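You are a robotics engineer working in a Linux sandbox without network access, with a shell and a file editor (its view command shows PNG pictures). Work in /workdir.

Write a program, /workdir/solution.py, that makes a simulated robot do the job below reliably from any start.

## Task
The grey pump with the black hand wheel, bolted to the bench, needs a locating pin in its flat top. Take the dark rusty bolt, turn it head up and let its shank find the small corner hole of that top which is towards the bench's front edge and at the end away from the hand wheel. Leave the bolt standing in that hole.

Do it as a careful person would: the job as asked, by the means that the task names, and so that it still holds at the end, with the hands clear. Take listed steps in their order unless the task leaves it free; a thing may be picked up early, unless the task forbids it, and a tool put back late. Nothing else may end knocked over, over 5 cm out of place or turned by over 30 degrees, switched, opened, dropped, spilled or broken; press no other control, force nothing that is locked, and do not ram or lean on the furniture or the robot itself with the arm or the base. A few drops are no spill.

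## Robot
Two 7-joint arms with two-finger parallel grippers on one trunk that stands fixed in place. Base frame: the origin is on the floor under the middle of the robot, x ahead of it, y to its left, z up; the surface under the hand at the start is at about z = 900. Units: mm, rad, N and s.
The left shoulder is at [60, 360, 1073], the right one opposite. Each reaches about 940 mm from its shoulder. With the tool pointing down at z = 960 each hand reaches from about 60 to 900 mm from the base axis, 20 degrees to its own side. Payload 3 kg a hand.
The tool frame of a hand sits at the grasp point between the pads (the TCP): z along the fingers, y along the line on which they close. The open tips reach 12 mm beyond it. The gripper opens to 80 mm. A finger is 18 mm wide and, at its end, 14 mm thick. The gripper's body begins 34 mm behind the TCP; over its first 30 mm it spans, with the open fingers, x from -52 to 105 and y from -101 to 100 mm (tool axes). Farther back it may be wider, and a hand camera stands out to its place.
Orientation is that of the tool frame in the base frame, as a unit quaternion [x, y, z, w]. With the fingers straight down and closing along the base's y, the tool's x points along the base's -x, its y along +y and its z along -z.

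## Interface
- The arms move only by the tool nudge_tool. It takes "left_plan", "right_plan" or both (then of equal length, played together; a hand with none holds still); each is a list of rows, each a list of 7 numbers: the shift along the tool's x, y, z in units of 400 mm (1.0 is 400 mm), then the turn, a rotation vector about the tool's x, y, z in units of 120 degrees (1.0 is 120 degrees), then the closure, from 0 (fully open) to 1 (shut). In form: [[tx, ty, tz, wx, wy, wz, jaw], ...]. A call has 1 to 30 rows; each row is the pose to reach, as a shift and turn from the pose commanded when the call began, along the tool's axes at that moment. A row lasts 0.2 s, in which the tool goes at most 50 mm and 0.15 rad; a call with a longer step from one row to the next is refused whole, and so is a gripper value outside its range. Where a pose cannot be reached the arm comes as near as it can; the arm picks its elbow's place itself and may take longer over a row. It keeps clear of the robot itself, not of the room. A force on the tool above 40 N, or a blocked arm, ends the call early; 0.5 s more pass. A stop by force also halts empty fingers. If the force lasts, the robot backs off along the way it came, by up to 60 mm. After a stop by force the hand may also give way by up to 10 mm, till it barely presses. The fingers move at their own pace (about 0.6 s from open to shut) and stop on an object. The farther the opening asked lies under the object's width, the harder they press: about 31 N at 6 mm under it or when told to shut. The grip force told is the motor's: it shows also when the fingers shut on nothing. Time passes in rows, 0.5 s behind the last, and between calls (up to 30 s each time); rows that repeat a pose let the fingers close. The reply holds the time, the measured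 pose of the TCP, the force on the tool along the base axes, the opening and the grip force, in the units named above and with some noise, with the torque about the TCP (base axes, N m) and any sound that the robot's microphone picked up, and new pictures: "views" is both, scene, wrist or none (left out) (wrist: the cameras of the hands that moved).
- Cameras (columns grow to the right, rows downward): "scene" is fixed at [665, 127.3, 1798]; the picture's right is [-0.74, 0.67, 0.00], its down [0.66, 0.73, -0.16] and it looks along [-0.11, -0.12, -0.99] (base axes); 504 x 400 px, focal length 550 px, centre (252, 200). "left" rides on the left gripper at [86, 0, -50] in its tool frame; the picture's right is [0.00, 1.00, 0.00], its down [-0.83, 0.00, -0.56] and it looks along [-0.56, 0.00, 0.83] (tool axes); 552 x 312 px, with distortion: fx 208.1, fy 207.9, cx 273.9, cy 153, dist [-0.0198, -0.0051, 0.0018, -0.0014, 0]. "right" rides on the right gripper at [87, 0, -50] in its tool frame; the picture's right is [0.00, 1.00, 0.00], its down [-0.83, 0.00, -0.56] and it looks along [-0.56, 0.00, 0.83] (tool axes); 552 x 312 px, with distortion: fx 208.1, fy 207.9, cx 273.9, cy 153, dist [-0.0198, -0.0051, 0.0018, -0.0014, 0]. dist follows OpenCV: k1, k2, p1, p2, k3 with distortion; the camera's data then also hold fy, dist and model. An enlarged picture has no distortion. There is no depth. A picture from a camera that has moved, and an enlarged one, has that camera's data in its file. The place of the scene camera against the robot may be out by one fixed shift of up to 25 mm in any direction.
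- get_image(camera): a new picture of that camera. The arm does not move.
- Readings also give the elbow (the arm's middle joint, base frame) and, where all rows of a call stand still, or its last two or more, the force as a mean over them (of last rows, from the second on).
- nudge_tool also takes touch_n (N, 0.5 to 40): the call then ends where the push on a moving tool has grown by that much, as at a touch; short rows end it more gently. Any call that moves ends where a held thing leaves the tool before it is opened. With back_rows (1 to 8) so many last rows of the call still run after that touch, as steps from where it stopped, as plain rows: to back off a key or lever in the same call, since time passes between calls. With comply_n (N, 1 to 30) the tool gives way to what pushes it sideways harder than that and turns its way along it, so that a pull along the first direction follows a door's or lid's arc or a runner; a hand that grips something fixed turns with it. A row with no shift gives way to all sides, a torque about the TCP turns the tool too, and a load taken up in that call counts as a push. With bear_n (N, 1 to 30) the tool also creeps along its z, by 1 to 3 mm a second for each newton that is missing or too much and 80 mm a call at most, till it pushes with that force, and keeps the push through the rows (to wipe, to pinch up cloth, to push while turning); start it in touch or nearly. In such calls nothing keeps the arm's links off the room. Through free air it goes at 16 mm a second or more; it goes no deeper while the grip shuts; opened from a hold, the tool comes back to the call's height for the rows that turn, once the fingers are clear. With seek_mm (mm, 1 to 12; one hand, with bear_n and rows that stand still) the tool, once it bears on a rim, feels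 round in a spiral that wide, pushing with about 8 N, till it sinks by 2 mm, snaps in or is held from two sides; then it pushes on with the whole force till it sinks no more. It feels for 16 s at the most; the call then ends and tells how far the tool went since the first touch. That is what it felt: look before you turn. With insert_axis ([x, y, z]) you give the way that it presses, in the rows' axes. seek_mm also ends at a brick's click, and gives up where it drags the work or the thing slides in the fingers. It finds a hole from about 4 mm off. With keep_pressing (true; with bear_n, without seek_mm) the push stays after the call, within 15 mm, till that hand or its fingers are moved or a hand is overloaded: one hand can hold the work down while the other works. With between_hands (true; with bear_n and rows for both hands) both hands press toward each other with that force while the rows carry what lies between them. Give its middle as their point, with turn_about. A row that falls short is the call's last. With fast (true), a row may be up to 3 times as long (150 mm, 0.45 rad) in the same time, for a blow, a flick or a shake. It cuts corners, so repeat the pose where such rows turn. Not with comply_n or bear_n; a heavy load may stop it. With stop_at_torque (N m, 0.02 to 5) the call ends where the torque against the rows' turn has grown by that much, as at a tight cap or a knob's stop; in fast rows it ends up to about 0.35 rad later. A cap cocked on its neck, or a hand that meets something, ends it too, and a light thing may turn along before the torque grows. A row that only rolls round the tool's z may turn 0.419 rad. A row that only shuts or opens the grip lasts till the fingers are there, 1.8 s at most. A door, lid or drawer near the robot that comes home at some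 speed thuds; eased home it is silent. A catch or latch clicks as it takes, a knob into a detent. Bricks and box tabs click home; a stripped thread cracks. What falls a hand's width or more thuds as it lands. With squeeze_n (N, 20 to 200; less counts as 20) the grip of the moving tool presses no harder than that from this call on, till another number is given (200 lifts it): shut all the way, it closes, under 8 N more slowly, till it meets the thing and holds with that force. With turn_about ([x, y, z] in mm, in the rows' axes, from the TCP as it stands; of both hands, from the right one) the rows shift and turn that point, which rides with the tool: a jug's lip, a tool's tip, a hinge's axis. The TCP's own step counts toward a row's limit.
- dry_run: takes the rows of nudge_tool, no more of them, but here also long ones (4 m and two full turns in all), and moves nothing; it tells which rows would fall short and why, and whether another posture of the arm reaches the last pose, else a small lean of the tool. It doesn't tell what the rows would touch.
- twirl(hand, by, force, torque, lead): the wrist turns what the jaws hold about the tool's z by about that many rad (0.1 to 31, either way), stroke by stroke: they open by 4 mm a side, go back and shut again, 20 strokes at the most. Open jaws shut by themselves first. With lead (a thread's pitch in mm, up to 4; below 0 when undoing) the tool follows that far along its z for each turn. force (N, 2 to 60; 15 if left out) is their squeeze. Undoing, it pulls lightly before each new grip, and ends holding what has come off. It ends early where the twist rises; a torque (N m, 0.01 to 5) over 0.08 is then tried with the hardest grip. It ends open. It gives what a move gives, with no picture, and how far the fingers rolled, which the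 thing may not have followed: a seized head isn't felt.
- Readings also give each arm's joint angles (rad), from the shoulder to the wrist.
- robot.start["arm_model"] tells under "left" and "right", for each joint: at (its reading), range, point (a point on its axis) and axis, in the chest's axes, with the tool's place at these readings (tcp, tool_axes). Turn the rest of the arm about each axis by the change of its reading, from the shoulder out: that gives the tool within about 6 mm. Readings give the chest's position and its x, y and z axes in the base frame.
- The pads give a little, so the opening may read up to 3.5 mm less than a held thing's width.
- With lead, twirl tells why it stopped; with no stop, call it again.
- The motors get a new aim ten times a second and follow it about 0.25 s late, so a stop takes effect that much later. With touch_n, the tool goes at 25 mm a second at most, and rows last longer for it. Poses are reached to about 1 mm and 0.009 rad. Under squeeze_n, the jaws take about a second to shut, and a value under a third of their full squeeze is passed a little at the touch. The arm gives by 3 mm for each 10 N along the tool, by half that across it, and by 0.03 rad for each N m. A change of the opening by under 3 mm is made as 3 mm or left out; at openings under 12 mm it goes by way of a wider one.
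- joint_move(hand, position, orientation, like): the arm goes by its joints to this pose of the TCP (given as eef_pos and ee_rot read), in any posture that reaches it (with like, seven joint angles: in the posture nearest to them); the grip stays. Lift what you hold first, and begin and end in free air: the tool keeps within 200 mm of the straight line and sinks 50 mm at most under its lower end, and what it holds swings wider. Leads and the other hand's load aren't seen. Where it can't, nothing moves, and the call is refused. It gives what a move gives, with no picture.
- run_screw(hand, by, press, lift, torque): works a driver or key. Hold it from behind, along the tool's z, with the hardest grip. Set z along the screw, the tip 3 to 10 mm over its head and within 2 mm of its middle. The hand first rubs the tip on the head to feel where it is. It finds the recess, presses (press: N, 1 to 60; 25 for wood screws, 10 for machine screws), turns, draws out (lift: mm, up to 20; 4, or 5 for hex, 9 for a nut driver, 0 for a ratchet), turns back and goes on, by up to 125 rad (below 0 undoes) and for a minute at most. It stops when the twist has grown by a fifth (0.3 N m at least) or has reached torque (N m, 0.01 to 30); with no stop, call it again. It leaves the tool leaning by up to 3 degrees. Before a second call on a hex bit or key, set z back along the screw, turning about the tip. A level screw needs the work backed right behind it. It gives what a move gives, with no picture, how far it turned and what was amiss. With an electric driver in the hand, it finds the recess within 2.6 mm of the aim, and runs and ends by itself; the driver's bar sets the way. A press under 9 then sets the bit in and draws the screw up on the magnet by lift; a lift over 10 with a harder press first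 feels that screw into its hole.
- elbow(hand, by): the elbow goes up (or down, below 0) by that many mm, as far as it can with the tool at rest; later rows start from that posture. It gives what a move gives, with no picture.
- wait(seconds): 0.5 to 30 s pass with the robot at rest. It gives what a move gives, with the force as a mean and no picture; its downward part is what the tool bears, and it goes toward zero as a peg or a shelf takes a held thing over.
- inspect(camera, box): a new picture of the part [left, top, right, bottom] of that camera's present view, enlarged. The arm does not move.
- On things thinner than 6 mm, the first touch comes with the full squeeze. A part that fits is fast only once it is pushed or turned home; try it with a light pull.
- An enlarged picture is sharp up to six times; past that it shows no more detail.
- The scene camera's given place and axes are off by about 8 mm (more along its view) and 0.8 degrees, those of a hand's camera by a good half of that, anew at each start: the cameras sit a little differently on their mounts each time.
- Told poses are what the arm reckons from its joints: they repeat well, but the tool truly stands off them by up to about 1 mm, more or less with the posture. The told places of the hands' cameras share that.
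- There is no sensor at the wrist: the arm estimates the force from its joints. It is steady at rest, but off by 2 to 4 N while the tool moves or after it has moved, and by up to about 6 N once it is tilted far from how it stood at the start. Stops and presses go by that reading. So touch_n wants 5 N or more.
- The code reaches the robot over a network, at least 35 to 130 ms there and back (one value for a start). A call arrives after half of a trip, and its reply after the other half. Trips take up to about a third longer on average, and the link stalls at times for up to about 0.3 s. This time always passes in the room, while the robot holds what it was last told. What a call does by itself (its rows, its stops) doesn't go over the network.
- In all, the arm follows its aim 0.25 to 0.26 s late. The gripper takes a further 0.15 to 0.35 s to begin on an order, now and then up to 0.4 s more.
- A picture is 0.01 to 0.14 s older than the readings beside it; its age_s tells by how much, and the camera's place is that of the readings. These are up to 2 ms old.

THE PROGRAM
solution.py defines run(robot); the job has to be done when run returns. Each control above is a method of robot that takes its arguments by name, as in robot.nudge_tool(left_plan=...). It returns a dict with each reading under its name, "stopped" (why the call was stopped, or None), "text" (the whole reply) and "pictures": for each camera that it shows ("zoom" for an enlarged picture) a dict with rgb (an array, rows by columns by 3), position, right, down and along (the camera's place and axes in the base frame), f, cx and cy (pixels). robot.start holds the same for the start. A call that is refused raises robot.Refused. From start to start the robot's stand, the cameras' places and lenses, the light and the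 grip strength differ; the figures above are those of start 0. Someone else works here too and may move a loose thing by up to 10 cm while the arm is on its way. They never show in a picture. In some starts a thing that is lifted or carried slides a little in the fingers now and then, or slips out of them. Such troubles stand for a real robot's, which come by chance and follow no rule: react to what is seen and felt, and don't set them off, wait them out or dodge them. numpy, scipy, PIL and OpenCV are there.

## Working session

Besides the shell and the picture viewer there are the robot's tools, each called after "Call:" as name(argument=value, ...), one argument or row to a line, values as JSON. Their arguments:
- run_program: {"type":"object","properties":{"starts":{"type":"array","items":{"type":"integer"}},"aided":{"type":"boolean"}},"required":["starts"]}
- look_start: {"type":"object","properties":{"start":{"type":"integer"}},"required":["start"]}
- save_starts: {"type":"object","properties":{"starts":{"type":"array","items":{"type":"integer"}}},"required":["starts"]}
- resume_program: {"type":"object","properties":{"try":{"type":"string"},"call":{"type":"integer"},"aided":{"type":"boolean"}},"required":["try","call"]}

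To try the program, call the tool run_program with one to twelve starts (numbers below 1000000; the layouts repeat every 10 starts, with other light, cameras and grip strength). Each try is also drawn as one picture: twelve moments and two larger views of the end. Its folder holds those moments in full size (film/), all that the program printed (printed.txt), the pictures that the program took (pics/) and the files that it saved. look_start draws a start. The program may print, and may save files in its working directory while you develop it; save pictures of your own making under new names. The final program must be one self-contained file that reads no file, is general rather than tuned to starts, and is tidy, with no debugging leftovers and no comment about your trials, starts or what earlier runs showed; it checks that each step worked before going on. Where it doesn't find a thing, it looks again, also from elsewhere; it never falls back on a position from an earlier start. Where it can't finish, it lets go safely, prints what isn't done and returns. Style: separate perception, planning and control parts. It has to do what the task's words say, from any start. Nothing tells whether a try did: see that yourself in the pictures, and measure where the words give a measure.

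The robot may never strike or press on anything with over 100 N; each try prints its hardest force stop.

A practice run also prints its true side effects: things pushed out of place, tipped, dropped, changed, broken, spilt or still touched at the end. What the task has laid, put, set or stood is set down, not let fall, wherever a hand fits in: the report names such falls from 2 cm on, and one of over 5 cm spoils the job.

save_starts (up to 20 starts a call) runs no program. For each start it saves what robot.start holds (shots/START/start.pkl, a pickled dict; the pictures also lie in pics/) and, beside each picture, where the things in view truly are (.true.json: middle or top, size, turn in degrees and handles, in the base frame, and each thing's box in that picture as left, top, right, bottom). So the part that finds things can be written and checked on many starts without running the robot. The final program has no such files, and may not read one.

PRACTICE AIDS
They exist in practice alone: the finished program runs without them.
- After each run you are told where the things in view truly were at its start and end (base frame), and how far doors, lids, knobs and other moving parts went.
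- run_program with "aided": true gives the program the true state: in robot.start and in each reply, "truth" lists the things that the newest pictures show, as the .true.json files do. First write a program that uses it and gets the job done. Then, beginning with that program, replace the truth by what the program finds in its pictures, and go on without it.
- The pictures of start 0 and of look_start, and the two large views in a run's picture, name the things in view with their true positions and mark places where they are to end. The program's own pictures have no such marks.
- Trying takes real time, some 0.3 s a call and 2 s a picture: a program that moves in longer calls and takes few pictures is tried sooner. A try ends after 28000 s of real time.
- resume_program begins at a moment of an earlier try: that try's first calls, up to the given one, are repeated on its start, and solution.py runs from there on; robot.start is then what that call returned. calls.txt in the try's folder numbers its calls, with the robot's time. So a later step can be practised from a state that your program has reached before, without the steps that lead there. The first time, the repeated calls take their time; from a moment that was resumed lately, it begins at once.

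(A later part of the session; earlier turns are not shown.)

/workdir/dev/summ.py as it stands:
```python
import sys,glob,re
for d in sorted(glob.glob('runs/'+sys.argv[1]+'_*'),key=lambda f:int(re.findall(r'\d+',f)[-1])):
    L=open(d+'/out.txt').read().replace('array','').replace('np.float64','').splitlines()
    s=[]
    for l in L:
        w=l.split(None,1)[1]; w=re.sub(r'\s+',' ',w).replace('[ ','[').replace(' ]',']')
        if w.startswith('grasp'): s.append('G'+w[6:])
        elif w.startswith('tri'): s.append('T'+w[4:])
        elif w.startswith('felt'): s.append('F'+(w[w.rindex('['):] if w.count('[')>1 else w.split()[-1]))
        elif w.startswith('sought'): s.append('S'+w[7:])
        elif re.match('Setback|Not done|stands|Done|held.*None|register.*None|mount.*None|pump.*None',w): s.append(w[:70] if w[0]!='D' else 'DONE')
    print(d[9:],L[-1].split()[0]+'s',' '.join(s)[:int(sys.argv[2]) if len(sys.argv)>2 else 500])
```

Call:
run_program(
  starts=[32,33,34,35,36,37,38,39,40,41],
)

```text
start 32: the program ran to its end; ended at 63 s after 39 calls; force stops 0; side effects: none; picture: runs/012_start32/film.png
truly, at the start (base frame, mm): rusty bolt middle [716.0, -115.0, 904.0], turned -97.0 degrees; front right bolt hole top [718.0, 106.0, 970.0], turned -90.0 degrees; left pump plunger middle [740.0, 190.0, 987.0], slid to -0.0 (shut -4.0, open 4.0); worn oil seal middle [740.0, 190.0, 984.0], turned -90.0 degrees; middle pump plunger middle [740.0, 160.0, 991.0], slid to 3.5 (shut -4.0, open 4.0); valve plug middle [660.0, 370.0, 951.0], turned -90.0 degrees; worn oil seal middle [740.0, 160.0, 984.0], turned -40.0 degrees; valve plug middle [660.0, 400.0, 951.0], turned -90.0 degrees; worn oil seal middle [740.0, 130.0, 984.0],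 turned 10.0 degrees; right pump plunger middle [740.0, 130.0, 984.0], slid to -3.5 (shut -4.0, open 4.0); pump hand wheel middle [740.0, 246.0, 948.0], turned to 0.0 degrees (shut 0.0, open 360.0); valve plug middle [660.0, 430.0, 951.0], turned -90.0 degrees; brass pump head middle [660.0, 400.0, 924.0], turned -90.0 degrees; scuffed brass spacer middle [652.0, -249.0, 904.0], turned -70.0 degrees; water seal middle [630.0, -281.0, 902.0], turned 10.0 degrees; water seal middle [649.0, -292.0, 902.0], turned -50.0 degrees
truly, at the end (base frame, mm): rusty bolt middle [718.0, 106.0, 990.0], turned 166.0 degrees; front right bolt hole top [718.0, 106.0, 970.0], turned -90.0 degrees; small o-ring middle [686.0, -75.0, 902.0], turned 0.0 degrees; small o-ring middle [700.0, -76.0, 901.0], turned -30.0 degrees; small o-ring middle [685.0, -83.0, 901.0], turned -90.0 degrees; back-up washer middle [685.0, -132.0, 902.0], turned -56.0 degrees; back-up washer middle [679.0, -134.0, 902.0], turned -73.0 degrees; back-up washer middle [671.0, -133.0, 901.0], turned -90.0 degrees; large o-ring middle [636.0, -115.0, 901.0], turned 0.0 degrees; large o-ring middle [627.0, -113.0, 902.0], turned -70.0 degrees; torn carton flap middle [714.0, -176.0, 907.0], turned to -0.0 degrees (shut 0.0, open 120.0); large o-ring middle [619.0, -136.0, 901.0], turned 20.0 degrees; hex key middle [630.0, 35.0, 902.0], turned -10.0 degrees; oil seal middle [693.0, -218.0, 902.0], turned -82.0 degrees; torn carton middle [793.0, -192.0, 907.0], turned -90.0 degrees; oil seal middle [670.0, -223.0, 902.0], turned -90.0 degrees
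truly, parts that move: left pump plunger slides from -4 (shut) to 4 (open) mm: -0 at the start, -0 to -0 on the way, -0 at the end; middle pump plunger slides from -4 (shut) to 4 (open) mm: 3.5 at the start, 3.5 to 3.5 on the way, 3.5 at the end; right pump plunger slides from -4 (shut) to 4 (open) mm: -3.5 at the start, -3.5 to -3.5 on the way, -3.5 at the end; pump hand wheel turns from 0 (shut) to 360 (open) degrees: 0 at the start, 0 to 0 on the way, 0 at the end; torn carton flap turns from 0 (shut) to 120 (open) degrees: -0 at the start, -0 to -0 on the way, -0 at the end
Done: the bolt stands head up in the pump's front corner hole.

start 33: the program ran to its end; ended at 65 s after 42 calls; force stops 0; side effects: none; picture: runs/012_start33/film.png
truly, at the start (base frame, mm): rusty bolt middle [716.0, -65.0, 904.0], turned -97.0 degrees; front right bolt hole top [718.0, 156.0, 970.0], turned -90.0 degrees; left pump plunger middle [740.0, 240.0, 987.0], slid to -0.0 (shut -4.0, open 4.0); worn oil seal middle [740.0, 240.0, 984.0], turned -90.0 degrees; middle pump plunger middle [740.0, 210.0, 991.0], slid to 3.5 (shut -4.0, open 4.0); worn oil seal middle [740.0, 210.0, 984.0], turned -40.0 degrees; worn oil seal middle [740.0, 180.0, 984.0], turned 10.0 degrees; right pump plunger middle [740.0, 180.0, 984.0], slid to -3.5 (shut -4.0, open 4.0); valve plug middle [660.0, 420.0, 951.0], turned -90.0 degrees; pump hand wheel middle [740.0, 296.0, 948.0], turned to 0.0 degrees (shut 0.0, open 360.0); valve plug middle [660.0, 450.0, 951.0], turned -90.0 degrees; valve plug middle [660.0, 480.0, 951.0], turned -90.0 degrees; brass pump head middle [660.0, 450.0, 924.0], turned -90.0 degrees; large o-ring middle [619.0, -86.0, 901.0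], turned 20.0 degrees; large o-ring middle [627.0, -63.0, 902.0], turned -70.0 degrees; large o-ring middle [636.0, -65.0, 901.0], turned 0.0 degrees
truly, at the end (base frame, mm): rusty bolt middle [718.0, 156.0, 990.0], turned 165.0 degrees; front right bolt hole top [718.0, 156.0, 970.0], turned -90.0 degrees; small o-ring middle [686.0, -25.0, 902.0], turned 0.0 degrees; small o-ring middle [700.0, -26.0, 901.0], turned -30.0 degrees; small o-ring middle [685.0, -33.0, 901.0], turned -90.0 degrees; back-up washer middle [685.0, -82.0, 902.0], turned -56.0 degrees; back-up washer middle [679.0, -84.0, 902.0], turned -73.0 degrees; back-up washer middle [671.0, -83.0, 901.0], turned -90.0 degrees; large o-ring middle [636.0, -65.0, 901.0], turned 0.0 degrees; large o-ring middle [627.0, -63.0, 902.0], turned -70.0 degrees; torn carton flap middle [714.0, -126.0, 907.0], turned to -0.0 degrees (shut 0.0, open 120.0); large o-ring middle [619.0, -86.0, 901.0], turned 20.0 degrees; hex key middle [630.0, 85.0, 902.0], turned -10.0 degrees; oil seal middle [693.0, -168.0, 902.0], turned -82.0 degrees; torn carton middle [793.0, -142.0, 907.0], turned -90.0 degrees; oil seal middle [670.0, -173.0, 902.0], turned -90.0 degrees
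truly, parts that move: left pump plunger slides from -4 (shut) to 4 (open) mm: -0 at the start, -0 to -0 on the way, -0 at the end; middle pump plunger slides from -4 (shut) to 4 (open) mm: 3.5 at the start, 3.5 to 3.5 on the way, 3.5 at the end; right pump plunger slides from -4 (shut) to 4 (open) mm: -3.5 at the start, -3.5 to -3.5 on the way, -3.5 at the end; pump hand wheel turns from 0 (shut) to 360 (open) degrees: 0 at the start, 0 to 0 on the way, 0 at the end; torn carton flap turns from 0 (shut) to 120 (open) degrees: -0 at the start, -0 to -0 on the way, -0 at the end
Done: the bolt stands head up in the pump's front corner hole.

start 34: the program ran to its end; ended at 62 s after 38 calls; force stops 0; side effects: none; picture: runs/012_start34/film.png
truly, at the start (base frame, mm): rusty bolt middle [766.0, -115.0, 904.0], turned -97.0 degrees; front right bolt hole top [768.0, 106.0, 970.0], turned -90.0 degrees; valve plug middle [710.0, 370.0, 951.0], turned -90.0 degrees; valve plug middle [710.0, 400.0, 951.0], turned -90.0 degrees; left pump plunger middle [790.0, 190.0, 987.0], slid to -0.0 (shut -4.0, open 4.0); worn oil seal middle [790.0, 190.0, 984.0], turned -90.0 degrees; middle pump plunger middle [790.0, 160.0, 991.0], slid to 3.5 (shut -4.0, open 4.0); worn oil seal middle [790.0, 160.0, 984.0], turned -40.0 degrees; valve plug middle [710.0, 430.0, 951.0], turned -90.0 degrees; worn oil seal middle [790.0, 130.0, 984.0], turned 10.0 degrees; right pump plunger middle [790.0, 130.0, 984.0], slid to -3.5 (shut -4.0, open 4.0); pump hand wheel middle [790.0, 246.0, 948.0], turned to 0.0 degrees (shut 0.0, open 360.0); brass pump head middle [710.0, 400.0, 924.0], turned -90.0 degrees; large o-ring middle [669.0, -136.0, 901.0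], turned 20.0 degrees; large o-ring middle [677.0, -113.0, 902.0], turned -70.0 degrees; scuffed brass spacer middle [701.0, -250.0, 904.0], turned -70.0 degrees
truly, at the end (base frame, mm): rusty bolt middle [768.0, 106.0, 990.0], turned 164.0 degrees; front right bolt hole top [768.0, 106.0, 970.0], turned -90.0 degrees; small o-ring middle [736.0, -76.0, 902.0], turned 0.0 degrees; small o-ring middle [750.0, -76.0, 901.0], turned -30.0 degrees; small o-ring middle [735.0, -84.0, 901.0], turned -90.0 degrees; back-up washer middle [735.0, -132.0, 902.0], turned -56.0 degrees; back-up washer middle [729.0, -134.0, 902.0], turned -73.0 degrees; back-up washer middle [721.0, -133.0, 901.0], turned -90.0 degrees; large o-ring middle [686.0, -115.0, 901.0], turned 0.0 degrees; large o-ring middle [677.0, -113.0, 902.0], turned -70.0 degrees; torn carton flap middle [764.0, -176.0, 907.0], turned to -0.0 degrees (shut 0.0, open 120.0); large o-ring middle [669.0, -136.0, 901.0], turned 20.0 degrees; hex key middle [680.0, 35.0, 902.0], turned -10.0 degrees; oil seal middle [743.0, -218.0, 902.0], turned -82.0 degrees; torn carton middle [843.0, -192.0, 907.0], turned -90.0 degrees; oil seal middle [720.0, -223.0, 902.0], turned -90.0 degrees
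truly, parts that move: left pump plunger slides from -4 (shut) to 4 (open) mm: -0 at the start, -0 to -0 on the way, -0 at the end; middle pump plunger slides from -4 (shut) to 4 (open) mm: 3.5 at the start, 3.5 to 3.5 on the way, 3.5 at the end; right pump plunger slides from -4 (shut) to 4 (open) mm: -3.5 at the start, -3.5 to -3.5 on the way, -3.5 at the end; pump hand wheel turns from 0 (shut) to 360 (open) degrees: 0 at the start, 0 to 0 on the way, 0 at the end; torn carton flap turns from 0 (shut) to 120 (open) degrees: -0 at the start, -0 to -0 on the way, -0 at the end
Done: the bolt stands head up in the pump's front corner hole.

start 35: the program ran to its end; ended at 61 s after 38 calls; force stops 0; side effects: none; picture: runs/012_start35/film.png
truly, at the start (base frame, mm): rusty bolt middle [716.0, -115.0, 904.0], turned -97.0 degrees; front right bolt hole top [718.0, 106.0, 970.0], turned -90.0 degrees; water seal middle [630.0, -281.0, 902.0], turned 10.0 degrees; scuffed brass spacer middle [652.0, -249.0, 904.0], turned -70.0 degrees; water seal middle [649.0, -292.0, 902.0], turned -50.0 degrees; clean brass spacer middle [678.0, -277.0, 904.0], turned -12.0 degrees; water seal middle [675.0, -303.0, 902.0], turned -90.0 degrees; oil seal middle [670.0, -223.0, 902.0], turned -90.0 degrees; oil seal middle [685.0, -242.0, 902.0], turned -60.0 degrees; clean brass spacer middle [703.0, -287.0, 904.0], turned -11.0 degrees; oil seal middle [693.0, -218.0, 902.0], turned -82.0 degrees; large o-ring middle [619.0, -136.0, 901.0], turned 20.0 degrees; torn carton flap middle [714.0, -176.0, 907.0], turned to -0.0 degrees (shut 0.0, open 120.0); large o-ring middle [627.0, -113.0, 902.0], turned -70.0 degrees; large o-ring middle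 [636.0, -115.0, 901.0], turned 0.0 degrees; back-up washer middle [671.0, -133.0, 901.0], turned -90.0 degrees
truly, at the end (base frame, mm): rusty bolt middle [718.0, 106.0, 990.0], turned 166.0 degrees; front right bolt hole top [718.0, 106.0, 970.0], turned -90.0 degrees; small o-ring middle [686.0, -75.0, 902.0], turned 0.0 degrees; small o-ring middle [700.0, -76.0, 901.0], turned -30.0 degrees; small o-ring middle [685.0, -83.0, 901.0], turned -90.0 degrees; back-up washer middle [685.0, -132.0, 902.0], turned -56.0 degrees; back-up washer middle [679.0, -134.0, 902.0], turned -73.0 degrees; back-up washer middle [671.0, -133.0, 901.0], turned -90.0 degrees; large o-ring middle [636.0, -115.0, 901.0], turned 0.0 degrees; large o-ring middle [627.0, -113.0, 902.0], turned -70.0 degrees; torn carton flap middle [714.0, -176.0, 907.0], turned to -0.0 degrees (shut 0.0, open 120.0); large o-ring middle [619.0, -136.0, 901.0], turned 20.0 degrees; hex key middle [630.0, 35.0, 902.0], turned -10.0 degrees; oil seal middle [693.0, -218.0, 902.0], turned -82.0 degrees; torn carton middle [793.0, -192.0, 907.0], turned -90.0 degrees; oil seal middle [670.0, -223.0, 902.0], turned -90.0 degrees
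truly, parts that move: torn carton flap turns from 0 (shut) to 120 (open) degrees: -0 at the start, -0 to -0 on the way, -0 at the end; right pump plunger slides from -4 (shut) to 4 (open) mm: -3.5 at the start, -3.5 to -3.5 on the way, -3.5 at the end; middle pump plunger slides from -4 (shut) to 4 (open) mm: 3.5 at the start, 3.5 to 3.5 on the way, 3.5 at the end; left pump plunger slides from -4 (shut) to 4 (open) mm: -0 at the start, -0 to -0 on the way, -0 at the end; pump hand wheel turns from 0 (shut) to 360 (open) degrees: 0 at the start, 0 to 0 on the way, 0 at the end
Done: the bolt stands head up in the pump's front corner hole.

start 36: the program ran to its end; ended at 63 s after 39 calls; force stops 0; side effects: none; picture: runs/012_start36/film.png
truly, at the start (base frame, mm): rusty bolt middle [716.0, -65.0, 904.0], turned -97.0 degrees; front right bolt hole top [718.0, 156.0, 970.0], turned -90.0 degrees; middle pump plunger middle [740.0, 210.0, 991.0], slid to 3.5 (shut -4.0, open 4.0); left pump plunger middle [740.0, 240.0, 987.0], slid to -0.0 (shut -4.0, open 4.0); worn oil seal middle [740.0, 240.0, 984.0], turned -90.0 degrees; worn oil seal middle [740.0, 210.0, 984.0], turned -40.0 degrees; worn oil seal middle [740.0, 180.0, 984.0], turned 10.0 degrees; right pump plunger middle [740.0, 180.0, 984.0], slid to -3.5 (shut -4.0, open 4.0); water seal middle [630.0, -231.0, 902.0], turned 10.0 degrees; scuffed brass spacer middle [651.0, -200.0, 904.0], turned -70.0 degrees; water seal middle [649.0, -242.0, 902.0], turned -50.0 degrees; pump hand wheel middle [740.0, 296.0, 948.0], turned to 0.0 degrees (shut 0.0, open 360.0); large o-ring middle [619.0, -86.0, 901.0], turned 20.0 degrees; valve plug middle [660.0, 420.0,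 951.0], turned -90.0 degrees; oil seal middle [670.0, -173.0, 902.0], turned -90.0 degrees; large o-ring middle [627.0, -63.0, 902.0], turned -70.0 degrees
truly, at the end (base frame, mm): rusty bolt middle [718.0, 156.0, 990.0], turned 165.0 degrees; front right bolt hole top [718.0, 156.0, 970.0], turned -90.0 degrees; small o-ring middle [686.0, -25.0, 902.0], turned 0.0 degrees; small o-ring middle [700.0, -26.0, 901.0], turned -30.0 degrees; small o-ring middle [685.0, -34.0, 901.0], turned -90.0 degrees; back-up washer middle [685.0, -82.0, 902.0], turned -56.0 degrees; back-up washer middle [679.0, -84.0, 902.0], turned -73.0 degrees; back-up washer middle [671.0, -83.0, 901.0], turned -90.0 degrees; large o-ring middle [636.0, -65.0, 901.0], turned 0.0 degrees; large o-ring middle [627.0, -63.0, 902.0], turned -70.0 degrees; torn carton flap middle [714.0, -126.0, 907.0], turned to -0.0 degrees (shut 0.0, open 120.0); large o-ring middle [619.0, -86.0, 901.0], turned 20.0 degrees; hex key middle [630.0, 85.0, 902.0], turned -10.0 degrees; torn carton middle [793.0, -142.0, 907.0], turned -90.0 degrees; oil seal middle [693.0, -168.0, 902.0], turned -82.0 degrees; oil seal middle [670.0, -173.0, 902.0], turned -90.0 degrees
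truly, parts that move: middle pump plunger slides from -4 (shut) to 4 (open) mm: 3.5 at the start, 3.5 to 3.5 on the way, 3.5 at the end; left pump plunger slides from -4 (shut) to 4 (open) mm: -0 at the start, -0 to -0 on the way, -0 at the end; right pump plunger slides from -4 (shut) to 4 (open) mm: -3.5 at the start, -3.5 to -3.5 on the way, -3.5 at the end; pump hand wheel turns from 0 (shut) to 360 (open) degrees: 0 at the start, 0 to 0 on the way, 0 at the end; torn carton flap turns from 0 (shut) to 120 (open) degrees: -0 at the start, -0 to -0 on the way, -0 at the end
Done: the bolt stands head up in the pump's front corner hole.

start 37: the program ran to its end; ended at 71 s after 44 calls; force stops 0; side effects: none; picture: runs/012_start37/film.png
truly, at the start (base frame, mm): rusty bolt middle [766.0, -115.0, 904.0], turned -97.0 degrees; front right bolt hole top [768.0, 106.0, 970.0], turned -90.0 degrees; left pump plunger middle [790.0, 190.0, 987.0], slid to -0.0 (shut -4.0, open 4.0); worn oil seal middle [790.0, 190.0, 984.0], turned -90.0 degrees; valve plug middle [710.0, 370.0, 951.0], turned -90.0 degrees; middle pump plunger middle [790.0, 160.0, 991.0], slid to 3.5 (shut -4.0, open 4.0); worn oil seal middle [790.0, 160.0, 984.0], turned -40.0 degrees; valve plug middle [710.0, 400.0, 951.0], turned -90.0 degrees; pump hand wheel middle [790.0, 246.0, 948.0], turned to 0.0 degrees (shut 0.0, open 360.0); worn oil seal middle [790.0, 130.0, 984.0], turned 10.0 degrees; right pump plunger middle [790.0, 130.0, 984.0], slid to -3.5 (shut -4.0, open 4.0); valve plug middle [710.0, 430.0, 951.0], turned -90.0 degrees; brass pump head middle [710.0, 400.0, 924.0], turned -90.0 degrees; water seal middle [680.0, -281.0, 902.0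], turned 10.0 degrees; scuffed brass spacer middle [701.0, -250.0, 904.0], turned -70.0 degrees; water seal middle [699.0, -292.0, 902.0], turned -50.0 degrees
truly, at the end (base frame, mm): rusty bolt middle [768.0, 106.0, 990.0], turned 166.0 degrees; front right bolt hole top [768.0, 106.0, 970.0], turned -90.0 degrees; small o-ring middle [736.0, -76.0, 902.0], turned 0.0 degrees; small o-ring middle [750.0, -76.0, 901.0], turned -30.0 degrees; small o-ring middle [735.0, -84.0, 901.0], turned -90.0 degrees; back-up washer middle [735.0, -132.0, 902.0], turned -56.0 degrees; back-up washer middle [729.0, -134.0, 902.0], turned -73.0 degrees; back-up washer middle [721.0, -133.0, 901.0], turned -90.0 degrees; large o-ring middle [686.0, -115.0, 901.0], turned 0.0 degrees; large o-ring middle [677.0, -113.0, 902.0], turned -70.0 degrees; torn carton flap middle [764.0, -176.0, 907.0], turned to -0.0 degrees (shut 0.0, open 120.0); large o-ring middle [669.0, -136.0, 901.0], turned 20.0 degrees; hex key middle [680.0, 35.0, 902.0], turned -10.0 degrees; oil seal middle [743.0, -218.0, 902.0], turned -82.0 degrees; torn carton middle [843.0, -192.0, 907.0], turned -90.0 degrees; oil seal middle [720.0, -223.0, 902.0], turned -90.0 degrees
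truly, parts that move: left pump plunger slides from -4 (shut) to 4 (open) mm: -0 at the start, -0 to -0 on the way, -0 at the end; middle pump plunger slides from -4 (shut) to 4 (open) mm: 3.5 at the start, 3.5 to 3.5 on the way, 3.5 at the end; pump hand wheel turns from 0 (shut) to 360 (open) degrees: 0 at the start, 0 to 0 on the way, 0 at the end; right pump plunger slides from -4 (shut) to 4 (open) mm: -3.5 at the start, -3.5 to -3.5 on the way, -3.5 at the end; torn carton flap turns from 0 (shut) to 120 (open) degrees: -0 at the start, -0 to -0 on the way, -0 at the end
Done: the bolt stands head up in the pump's front corner hole.

start 38: the program ran to its end; ended at 67 s after 42 calls; force stops 0; side effects: none; picture: runs/012_start38/film.png
truly, at the start (base frame, mm): rusty bolt middle [716.0, -115.0, 904.0], turned -97.0 degrees; front right bolt hole top [718.0, 106.0, 970.0], turned -90.0 degrees; large o-ring middle [619.0, -136.0, 901.0], turned 20.0 degrees; scuffed brass spacer middle [652.0, -249.0, 904.0], turned -70.0 degrees; water seal middle [630.0, -281.0, 902.0], turned 10.0 degrees; large o-ring middle [627.0, -113.0, 902.0], turned -70.0 degrees; large o-ring middle [636.0, -115.0, 901.0], turned 0.0 degrees; oil seal middle [670.0, -223.0, 902.0], turned -90.0 degrees; water seal middle [649.0, -292.0, 902.0], turned -50.0 degrees; back-up washer middle [671.0, -133.0, 901.0], turned -90.0 degrees; oil seal middle [685.0, -242.0, 902.0], turned -60.0 degrees; back-up washer middle [679.0, -134.0, 902.0], turned -73.0 degrees; clean brass spacer middle [678.0, -277.0, 904.0], turned -12.0 degrees; oil seal middle [693.0, -218.0, 902.0], turned -82.0 degrees; back-up washer middle [685.0, -132.0, 902.0], turned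 -56.0 degrees; left pump plunger middle [740.0, 190.0, 987.0], slid to -0.0 (shut -4.0, open 4.0)
truly, at the end (base frame, mm): rusty bolt middle [718.0, 106.0, 990.0], turned 167.0 degrees; front right bolt hole top [718.0, 106.0, 970.0], turned -90.0 degrees; small o-ring middle [686.0, -75.0, 902.0], turned 0.0 degrees; small o-ring middle [700.0, -76.0, 901.0], turned -30.0 degrees; small o-ring middle [685.0, -83.0, 901.0], turned -90.0 degrees; back-up washer middle [685.0, -132.0, 902.0], turned -56.0 degrees; back-up washer middle [679.0, -134.0, 902.0], turned -73.0 degrees; back-up washer middle [671.0, -133.0, 901.0], turned -90.0 degrees; large o-ring middle [636.0, -115.0, 901.0], turned 0.0 degrees; large o-ring middle [627.0, -113.0, 902.0], turned -70.0 degrees; torn carton flap middle [714.0, -176.0, 907.0], turned to -0.0 degrees (shut 0.0, open 120.0); large o-ring middle [619.0, -136.0, 901.0], turned 20.0 degrees; hex key middle [630.0, 35.0, 902.0], turned -10.0 degrees; oil seal middle [693.0, -218.0, 902.0], turned -82.0 degrees; torn carton middle [793.0, -192.0, 907.0], turned -90.0 degrees; oil seal middle [670.0, -223.0, 902.0], turned -90.0 degrees
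truly, parts that move: left pump plunger slides from -4 (shut) to 4 (open) mm: -0 at the start, -0 to -0 on the way, -0 at the end; right pump plunger slides from -4 (shut) to 4 (open) mm: -3.5 at the start, -3.5 to -3.5 on the way, -3.5 at the end; middle pump plunger slides from -4 (shut) to 4 (open) mm: 3.5 at the start, 3.5 to 3.5 on the way, 3.5 at the end; pump hand wheel turns from 0 (shut) to 360 (open) degrees: 0 at the start, 0 to 0 on the way, 0 at the end; torn carton flap turns from 0 (shut) to 120 (open) degrees: -0 at the start, -0 to -0 on the way, -0 at the end
Done: the bolt stands head up in the pump's front corner hole.

start 39: the program ran to its end; ended at 67 s after 48 calls; force stops 0; side effects: none; picture: runs/012_start39/film.png
truly, at the start (base frame, mm): rusty bolt middle [716.0, -65.0, 904.0], turned -97.0 degrees; front right bolt hole top [718.0, 156.0, 970.0], turned -90.0 degrees; scuffed brass spacer middle [652.0, -199.0, 904.0], turned -70.0 degrees; oil seal middle [670.0, -173.0, 902.0], turned -90.0 degrees; water seal middle [630.0, -231.0, 902.0], turned 10.0 degrees; oil seal middle [685.0, -192.0, 902.0], turned -60.0 degrees; water seal middle [649.0, -242.0, 902.0], turned -50.0 degrees; clean brass spacer middle [678.0, -227.0, 904.0], turned -12.0 degrees; oil seal middle [693.0, -168.0, 902.0], turned -82.0 degrees; water seal middle [675.0, -253.0, 902.0], turned -90.0 degrees; torn carton flap middle [714.0, -126.0, 907.0], turned to -0.0 degrees (shut 0.0, open 120.0); clean brass spacer middle [703.0, -237.0, 904.0], turned -11.0 degrees; large o-ring middle [619.0, -86.0, 901.0], turned 20.0 degrees; back-up washer middle [679.0, -84.0, 902.0], turned -73.0 degrees; back-up washer middle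 [671.0, -83.0, 901.0], turned -90.0 degrees; back-up washer middle [685.0, -82.0, 902.0], turned -56.0 degrees
truly, at the end (base frame, mm): rusty bolt middle [718.0, 156.0, 990.0], turned 165.0 degrees; front right bolt hole top [718.0, 156.0, 970.0], turned -90.0 degrees; small o-ring middle [686.0, -25.0, 902.0], turned 0.0 degrees; small o-ring middle [700.0, -26.0, 901.0], turned -30.0 degrees; small o-ring middle [685.0, -33.0, 901.0], turned -90.0 degrees; back-up washer middle [685.0, -82.0, 902.0], turned -56.0 degrees; back-up washer middle [679.0, -84.0, 902.0], turned -73.0 degrees; back-up washer middle [671.0, -83.0, 901.0], turned -90.0 degrees; large o-ring middle [636.0, -65.0, 901.0], turned 0.0 degrees; large o-ring middle [627.0, -63.0, 902.0], turned -70.0 degrees; torn carton flap middle [714.0, -126.0, 907.0], turned to -0.0 degrees (shut 0.0, open 120.0); large o-ring middle [619.0, -86.0, 901.0], turned 20.0 degrees; hex key middle [630.0, 85.0, 902.0], turned -10.0 degrees; oil seal middle [693.0, -168.0, 902.0], turned -82.0 degrees; torn carton middle [793.0, -142.0, 907.0], turned -90.0 degrees; oil seal middle [670.0, -173.0, 902.0], turned -90.0 degrees
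truly, parts that move: torn carton flap turns from 0 (shut) to 120 (open) degrees: -0 at the start, -0 to -0 on the way, -0 at the end; right pump plunger slides from -4 (shut) to 4 (open) mm: -3.5 at the start, -3.5 to -3.5 on the way, -3.5 at the end; middle pump plunger slides from -4 (shut) to 4 (open) mm: 3.5 at the start, 3.5 to 3.5 on the way, 3.5 at the end; left pump plunger slides from -4 (shut) to 4 (open) mm: -0 at the start, -0 to -0 on the way, -0 at the end; pump hand wheel turns from 0 (shut) to 360 (open) degrees: 0 at the start, 0 to 0 on the way, 0 at the end
Done: the bolt stands head up in the pump's front corner hole.

start 40: the program ran to its end; ended at 67 s after 42 calls; force stops 0; side effects: none; picture: runs/012_start40/film.png
truly, at the start (base frame, mm): rusty bolt middle [716.0, -65.0, 904.0], turned -97.0 degrees; front right bolt hole top [718.0, 156.0, 970.0], turned -90.0 degrees; scuffed brass spacer middle [651.0, -200.0, 904.0], turned -70.0 degrees; clean brass spacer middle [678.0, -227.0, 904.0], turned -12.0 degrees; oil seal middle [685.0, -192.0, 902.0], turned -60.0 degrees; water seal middle [649.0, -242.0, 902.0], turned -50.0 degrees; water seal middle [630.0, -231.0, 902.0], turned 10.0 degrees; oil seal middle [670.0, -173.0, 902.0], turned -90.0 degrees; water seal middle [675.0, -253.0, 902.0], turned -90.0 degrees; clean brass spacer middle [703.0, -237.0, 904.0], turned -11.0 degrees; oil seal middle [693.0, -168.0, 902.0], turned -82.0 degrees; torn carton flap middle [714.0, -126.0, 907.0], turned to -0.0 degrees (shut 0.0, open 120.0); back-up washer middle [679.0, -84.0, 902.0], turned -73.0 degrees; back-up washer middle [685.0, -82.0, 902.0], turned -56.0 degrees; back-up washer middle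 [671.0, -83.0, 901.0], turned -90.0 degrees; large o-ring middle [619.0, -86.0, 901.0], turned 20.0 degrees
truly, at the end (base frame, mm): rusty bolt middle [718.0, 156.0, 990.0], turned 165.0 degrees; front right bolt hole top [718.0, 156.0, 970.0], turned -90.0 degrees; small o-ring middle [686.0, -25.0, 902.0], turned 0.0 degrees; small o-ring middle [700.0, -26.0, 901.0], turned -30.0 degrees; small o-ring middle [685.0, -34.0, 901.0], turned -90.0 degrees; back-up washer middle [685.0, -82.0, 902.0], turned -56.0 degrees; back-up washer middle [679.0, -84.0, 902.0], turned -73.0 degrees; back-up washer middle [671.0, -83.0, 901.0], turned -90.0 degrees; large o-ring middle [636.0, -65.0, 901.0], turned 0.0 degrees; large o-ring middle [627.0, -63.0, 902.0], turned -70.0 degrees; torn carton flap middle [714.0, -126.0, 907.0], turned to -0.0 degrees (shut 0.0, open 120.0); large o-ring middle [619.0, -86.0, 901.0], turned 20.0 degrees; hex key middle [630.0, 85.0, 902.0], turned -10.0 degrees; oil seal middle [693.0, -168.0, 902.0], turned -82.0 degrees; torn carton middle [793.0, -142.0, 907.0], turned -90.0 degrees; oil seal middle [670.0, -173.0, 902.0], turned -90.0 degrees
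truly, parts that move: torn carton flap turns from 0 (shut) to 120 (open) degrees: -0 at the start, -0 to -0 on the way, -0 at the end; right pump plunger slides from -4 (shut) to 4 (open) mm: -3.5 at the start, -3.5 to -3.5 on the way, -3.5 at the end; middle pump plunger slides from -4 (shut) to 4 (open) mm: 3.5 at the start, 3.5 to 3.5 on the way, 3.5 at the end; left pump plunger slides from -4 (shut) to 4 (open) mm: -0 at the start, -0 to -0 on the way, -0 at the end; pump hand wheel turns from 0 (shut) to 360 (open) degrees: 0 at the start, 0 to 0 on the way, 0 at the end
Done: the bolt stands head up in the pump's front corner hole.

start 41: the program ran to its end; ended at 65 s after 42 calls; force stops 0; side effects: none; picture: runs/012_start41/film.png
truly, at the start (base frame, mm): rusty bolt middle [766.0, -115.0, 904.0], turned -97.0 degrees; front right bolt hole top [768.0, 106.0, 970.0], turned -90.0 degrees; left pump plunger middle [790.0, 190.0, 987.0], slid to -0.0 (shut -4.0, open 4.0); worn oil seal middle [790.0, 190.0, 984.0], turned -90.0 degrees; middle pump plunger middle [790.0, 160.0, 991.0], slid to 3.5 (shut -4.0, open 4.0); worn oil seal middle [790.0, 160.0, 984.0], turned -40.0 degrees; worn oil seal middle [790.0, 130.0, 984.0], turned 10.0 degrees; right pump plunger middle [790.0, 130.0, 984.0], slid to -3.5 (shut -4.0, open 4.0); valve plug middle [710.0, 370.0, 951.0], turned -90.0 degrees; pump hand wheel middle [790.0, 246.0, 948.0], turned to 0.0 degrees (shut 0.0, open 360.0); valve plug middle [710.0, 400.0, 951.0], turned -90.0 degrees; valve plug middle [710.0, 430.0, 951.0], turned -90.0 degrees; brass pump head middle [710.0, 400.0, 924.0], turned -90.0 degrees; hex key middle [680.0, 35.0, 902.0], turned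 -10.0 degrees; large o-ring middle [669.0, -136.0, 901.0], turned 20.0 degrees; large o-ring middle [677.0, -113.0, 902.0], turned -70.0 degrees
truly, at the end (base frame, mm): rusty bolt middle [768.0, 106.0, 990.0], turned 163.0 degrees; front right bolt hole top [768.0, 106.0, 970.0], turned -90.0 degrees; small o-ring middle [736.0, -76.0, 902.0], turned 0.0 degrees; small o-ring middle [750.0, -76.0, 901.0], turned -30.0 degrees; small o-ring middle [735.0, -84.0, 901.0], turned -90.0 degrees; back-up washer middle [735.0, -132.0, 902.0], turned -56.0 degrees; back-up washer middle [729.0, -134.0, 902.0], turned -73.0 degrees; back-up washer middle [721.0, -133.0, 901.0], turned -90.0 degrees; large o-ring middle [686.0, -115.0, 901.0], turned 0.0 degrees; large o-ring middle [677.0, -113.0, 902.0], turned -70.0 degrees; torn carton flap middle [764.0, -176.0, 907.0], turned to -0.0 degrees (shut 0.0, open 120.0); large o-ring middle [669.0, -136.0, 901.0], turned 20.0 degrees; hex key middle [680.0, 35.0, 902.0], turned -10.0 degrees; oil seal middle [743.0, -218.0, 902.0], turned -82.0 degrees; torn carton middle [843.0, -192.0, 907.0], turned -90.0 degrees; oil seal middle [720.0, -223.0, 902.0], turned -90.0 degrees
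truly, parts that move: left pump plunger slides from -4 (shut) to 4 (open) mm: -0 at the start, -0 to -0 on the way, -0 at the end; middle pump plunger slides from -4 (shut) to 4 (open) mm: 3.5 at the start, 3.5 to 3.5 on the way, 3.5 at the end; right pump plunger slides from -4 (shut) to 4 (open) mm: -3.5 at the start, -3.5 to -3.5 on the way, -3.5 at the end; pump hand wheel turns from 0 (shut) to 360 (open) degrees: 0 at the start, 0 to 0 on the way, 0 at the end; torn carton flap turns from 0 (shut) to 120 (open) degrees: -0 at the start, -0 to -0 on the way, -0 at the end
Done: the bolt stands head up in the pump's front corner hole.
```

```bash
cd /workdir; python dev/summ.py 012
```

```text
start32 63.1s F912.6] G[-23.31 0. 8.97] T[-24.12 0.1 8.51] 0.0 F[0.38 0.16 -0.1] S[0.7 0.11 -12.06] stands 13 True DONE
start33 64.5s F912.7] F912.5] G[-22.68 0. 9.66] T[-21.58 1.36 8.67] 0.26 F[1.48 0.19 2.65] S[0.98 -0.8 -9.51] stands 14 True DONE
start34 61.8s F912.5] G[-23.24 -0. 9.19] T[-23.82 -0.72 8.88] 0.16 F[0. 0. -12.5] stands 13 True DONE
start35 61.1s F912.1] G[-23.54 0. 9.3] T[-24. -0.1 8.93] 0.05 F[0. 0. -12.5] stands 13 True DONE
start36 63.0s F911.9] G[-23.6 0. 9.62] T[-23.81 -0.11 8.35] 0.1 F[-0.46 -0.05 -0.14] S[-1.35 -0.63 -12.2] stands 13 True DONE
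start37 70.6s F912.4] F912.6] F912.6] G[-22.04 0. 9.08] T[-22.84 -0.06 8.8] 0.02 F[0. -0. -12.5] stands 15 True DONE
start38 66.6s F912.5] F912.5] G[-23.2 0. 9.53] T[-25.35 -0.51 9.76] 0.26 F[-0.17 0.07 0.28] S[-0.1 -1.49 -11.64] stands 14 True DONE
start39 67.3s pump 3 None pump 4 None pump 5 None pump 7 None pump 8 None pump 9 None F912.4] G[-22.87 0. 9.09] T[-25.11 -0.51 8.91] 0.1 F[0. 0. -12.5] stands 21 True DONE
start40 66.6s F911.9] F912.2] G[-22.33 0. 9.12] T[-23.3 1.3 9.42] 0.79 F[1.16 -0.8 -0.07] S[0.4 -0.63 -11.72] stands 14 True DONE
start41 65.3s F912.2] F912.4] G[-22.9 -0. 8.97] T[-22.68 0.53 8.78] 0.29 F[1.65 -0.46 0.53] S[1.1 -0.67 -11.64] stands 14 True DONE
```

```bash
cd /workdir; ls; cat build.sh; wc -l src/*.py; cat src/p0*.py src/p1*.py src/p2*.py
```

```text
build.sh
dev
pics
runs
shots
solution.py
src
start0
#!/bin/bash
cd /workdir; cat src/p*.py > solution.py; [ "$1" = dev ] && cat dev/debug_tail.py >> solution.py; python -c "import solution"; rm -rf __pycache__; wc -l solution.py
    8 src/p0_head.py
  214 src/p1_core.py
   33 src/p2_mount.py
   82 src/p3_pump.py
  137 src/p4_bolt.py
   79 src/p5_plan.py
  121 src/p6_ctrl.py
  256 src/p7_job.py
  930 total
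from dataclasses import dataclass
from typing import NamedTuple

import cv2
import numpy as np
from scipy.ndimage import gaussian_filter1d
from scipy.spatial.transform import Rotation

# ------------------------------------------------------------------ geometry

UP = np.array([0.0, 0.0, 1.0])


def unit(v):
    v = np.asarray(v, float)
    return v / np.linalg.norm(v, axis=-1, keepdims=True)


def dot(a, b):
    return np.sum(a * b, axis=-1)


def turn(rotvec):
    return Rotation.from_rotvec(rotvec).as_matrix()


def angle_between(a, b):
    return float(np.arccos(np.clip(unit(a) @ unit(b), -1.0, 1.0)))


def heading(azimuth, elevation=0.0):
    """Unit vector of that compass direction and rise (rad)."""
    return np.array([np.cos(azimuth) * np.cos(elevation),
                     np.sin(azimuth) * np.cos(elevation), np.sin(elevation)])


def frame(z, x_hint):
    """Axes (as columns) with the given z, and x as near to the hint as can be."""
    z = unit(z)
    x = unit(np.asarray(x_hint, float) - z * (z @ x_hint))
    return np.column_stack([x, np.cross(z, x), z])


@dataclass
class Pose:
    """A place and its axes (columns); also serves as a rigid motion."""
    at: np.ndarray
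    axes: np.ndarray

    def apply(self, points):
        return np.asarray(points, float) @ self.axes.T + self.at

    def inverse(self):
        return Pose(-self.axes.T @ self.at, self.axes.T)

    def __matmul__(self, other):
        axes = self.axes @ other.axes
        return Pose(self.apply(other.at), frame(axes[:, 2], axes[:, 0]))

    def shifted(self, by):
        return Pose(self.at + by, self.axes)


IDENTITY = Pose(np.zeros(3), np.eye(3))


def twist_motion(twist, pivot=IDENTITY.at):
    """The motion of a twist: a shift, and a rotation vector about the pivot."""
    axes = turn(twist[3:])
    return Pose(pivot + twist[:3] - axes @ pivot, axes)


def twist_between(start, goal):
    """The twist, in the axes of the start, that leads to the goal."""
    way = start.inverse() @ goal
    return np.r_[way.at, Rotation.from_matrix(way.axes).as_rotvec()]


# ------------------------------------------------- perception: edge fitting

class View:
    """A picture, with the told camera pose set right by a mounting correction."""

    def __init__(self, picture, mount=IDENTITY):
        axes = frame(picture["along"], picture["right"])
        self.camera = Pose(np.asarray(picture["position"], float), axes) @ mount
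        self.focal = np.array([picture["f"], picture.get("fy", picture["f"])])
        self.centre = np.array([picture["cx"], picture["cy"]])
        self.dist = picture.get("dist")
        self.rgb = np.asarray(picture["rgb"], np.float32)
        self.grey = cv2.GaussianBlur(self.rgb.mean(axis=2), (0, 0), 0.7)

    def project(self, points):
        local = (points - self.camera.at) @ self.camera.axes
        xy = local[..., :2] / np.maximum(local[..., 2:], 1.0)
        if self.dist is not None:
            k1, k2, p1, p2 = self.dist[:4]
            x, y = np.moveaxis(np.clip(xy, -1.8, 1.8), -1, 0)
            r2 = x * x + y * y
            gain = 1 + k1 * r2 + k2 * r2 * r2
            xy = np.stack([x * gain + 2 * p1 * x * y + p2 * (r2 + 2 * x * x),
                           y * gain + 2 * p2 * x * y + p1 * (r2 + 2 * y * y)], axis=-1)
        return xy * self.focal + self.centre

    def sample(self, points, image=None):
        """What is seen at a 2-D array of points; NaN outside the picture."""
        pixels = self.project(points).astype(np.float32)
        return cv2.remap(self.grey if image is None else image, pixels, None,
                         cv2.INTER_LINEAR, borderValue=(np.nan,) * 3)

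    def pixel_size(self, point):
        return (point - self.camera.at) @ self.camera.axes[:, 2] / self.focal[0]


@dataclass
class Outline:
    """Points on the edge of something dark, with normals towards the lighter side."""
    points: np.ndarray
    normals: np.ndarray

    @staticmethod
    def seen_from(eye, points, tangents, outward):
        normals = unit(np.cross(tangents, points - eye))
        return Outline(points, normals * np.sign(dot(normals, outward))[:, None])

    @staticmethod
    def line(eye, start, end, outward, spacing=0.7):
        count = max(2, int(np.linalg.norm(end - start) / spacing))
        return Outline.seen_from(eye, np.linspace(start, end, count), end - start, outward)

    @staticmethod
    def arc(eye, centre, u, v, angles, bulge=0.0):
        cos, sin = np.cos(angles)[:, None], np.sin(angles)[:, None]
        radial = cos * u + sin * v
        return Outline.seen_from(eye, centre + radial, cos * v - sin * u, unit(radial) + bulge)

    @staticmethod
    def joined(parts):
        return Outline(np.vstack([p.points for p in parts]),
                       np.vstack([p.normals for p in parts]))

    def only(self, chosen):
        return Outline(self.points[chosen], self.normals[chosen])

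    def moved(self, motion):
        return Outline(motion.apply(self.points), self.normals @ motion.axes.T)


class Freedom(NamedTuple):
    """One way an outline may move: a shift or a turn, how far, and the search step."""
    twist: np.ndarray
    span: float
    step: float

    @staticmethod
    def shift(direction, span, step=0.0):
        return Freedom(np.r_[direction, 0.0, 0.0, 0.0], span, step)

    @staticmethod
    def turn(axis, span, step=0.0):
        return Freedom(np.r_[0.0, 0.0, 0.0, axis], span, step)


def contrast(dark, light):
    return np.nan_to_num((light - dark) / (light + dark + 8.0))


def coarse_search(view, outline, pivot, freedoms, gap):
    """The amounts of the freedoms at which the outline best parts dark from light."""
    grids = [np.linspace(-f.span, f.span, 2 * round(f.span / f.step) + 1) if f.step else [0.0]
             for f in freedoms]
    amounts = np.stack(np.meshgrid(*grids), axis=-1).reshape(-1, len(freedoms))
    twists = amounts @ np.array([f.twist for f in freedoms])
    scores = []
    for chunk in np.array_split(twists, len(twists) // 2000 + 1):
        turns = turn(chunk[:, 3:]).transpose(0, 2, 1)
        dark, light = (
            view.sample((outline.points + side * gap * outline.normals - pivot) @ turns
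                        + pivot + chunk[:, None, :3]) for side in (-1, 1))
        scores.append(np.clip(contrast(dark, light), -0.1, 0.3).mean(axis=1))
    return amounts[np.argmax(np.concatenate(scores))]


def find_edges(view, outline, reach):
    """Offset along each normal to the steepest rise in brightness, and its contrast."""
    step = view.pixel_size(outline.points.mean(axis=0)) / 5
    inner, margin = int(reach / step) + 2, 15
    offsets = np.arange(-inner - margin, inner + margin + 1) * step
    profiles = view.sample(outline.points[:, None] + offsets[:, None] * outline.normals[:, None])
    slopes = np.nan_to_num(gaussian_filter1d(profiles, 3.5, axis=1, order=1))
    best = np.argmax(slopes[:, margin:-margin], axis=1) + margin
    rows = np.arange(len(best))
    return offsets[best], contrast(profiles[rows, best - 11], profiles[rows, best + 11])


def align(view, outline, pivot, freedoms, gap=0.8):
    """Move an outline onto the picture's edges.

    Returns the motion and each point's distance from an edge (infinite where none is).
    """
    basis = np.array([f.twist for f in freedoms])
    spans = np.array([f.span for f in freedoms])
    amounts = coarse_search(view, outline, pivot, freedoms, gap)
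    tolerance = max(0.25, 1.2 * view.pixel_size(pivot))
    for reach in (1.5 * gap, 1.2 * gap, gap, gap, gap):
        twist = amounts @ basis
        moved = outline.moved(twist_motion(twist, pivot))
        offsets, strength = find_edges(view, moved, reach)
        lever = np.cross(moved.points - pivot - twist[:3], moved.normals)
        slope = np.hstack([moved.normals, lever]) @ basis.T
        change = np.zeros(len(freedoms))
        for _ in range(6):
            misfit = (offsets - slope @ change) / tolerance
            weights = np.clip(strength / 0.15, 0, 1) / (1 + misfit ** 2) ** 2 / tolerance ** 2
            normal = (slope.T * weights) @ slope + np.diag(4 / spans ** 2)
            change = np.linalg.solve(normal, slope.T @ (weights * offsets)
                                     - 4 * amounts / spans ** 2)
        amounts = amounts + change
    distances = np.where(strength > 0.05, np.abs(offsets - slope @ change), np.inf)
    return twist_motion(amounts @ basis, pivot), distances




# ------------------------------------- perception: a hand camera's mounting

# Edges of one finger pad that the hand's own camera sees against the room, as start,
# end and outward direction in the tool frame; y counts from the pad's gripping face.
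PAD_EDGES = np.array([
    [(7.3, 0.5, 11.0), (7.3, 7.3, 11.0), (1, 0, 1)],
    [(9.0, 9.5, -4.6), (9.0, 9.5, 7.0), (0, 1, 0)],
    [(-8.0, 8.74, -5.26), (8.0, 8.74, -5.26), (0, 1, 0)],
    [(-9.0, 1.0, -5.26), (-9.0, 6.0, -5.26), (-1, 0, 0)],
    [(-9.0, 0.26, -4.8), (-9.0, 0.26, -1.5), (0, -1, 0)],
    [(-9.0, 0.32, 5.5), (-9.0, 0.32, 8.0), (0, -1, 0)]])


def camera_correction(view, motion):
    """The change of the camera's pose that explains a seeming motion of known things."""
    return view.camera.inverse() @ motion.inverse() @ view.camera


def fit_mount(view, tool, opening):
    """How a hand camera sits off its told pose, from where it sees its own pads."""
    parts = []
    for mirror in ([1, 1, 1], [1, -1, 1]):
        for start, end, outward in PAD_EDGES:
            ends = tool.apply((np.array([start, end]) + [0, opening / 2, 0]) * mirror)
            parts.append(Outline.line(view.camera.at, *ends, tool.axes @ (outward * mirror)))
    sight = frame(tool.at - view.camera.at, tool.axes[:, 0]).T
    freedoms = [Freedom.shift(axis, span, step)
                for axis, span, step in zip(sight, (16, 16, 24), (0.8, 0.8, 2.0))]
    freedoms += [Freedom.turn(axis, 0.02) for axis in sight]
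    motion, distances = align(view, Outline.joined(parts), tool.at, freedoms)
    return camera_correction(view, motion) if np.mean(distances < 0.25) > 0.8 else None
```

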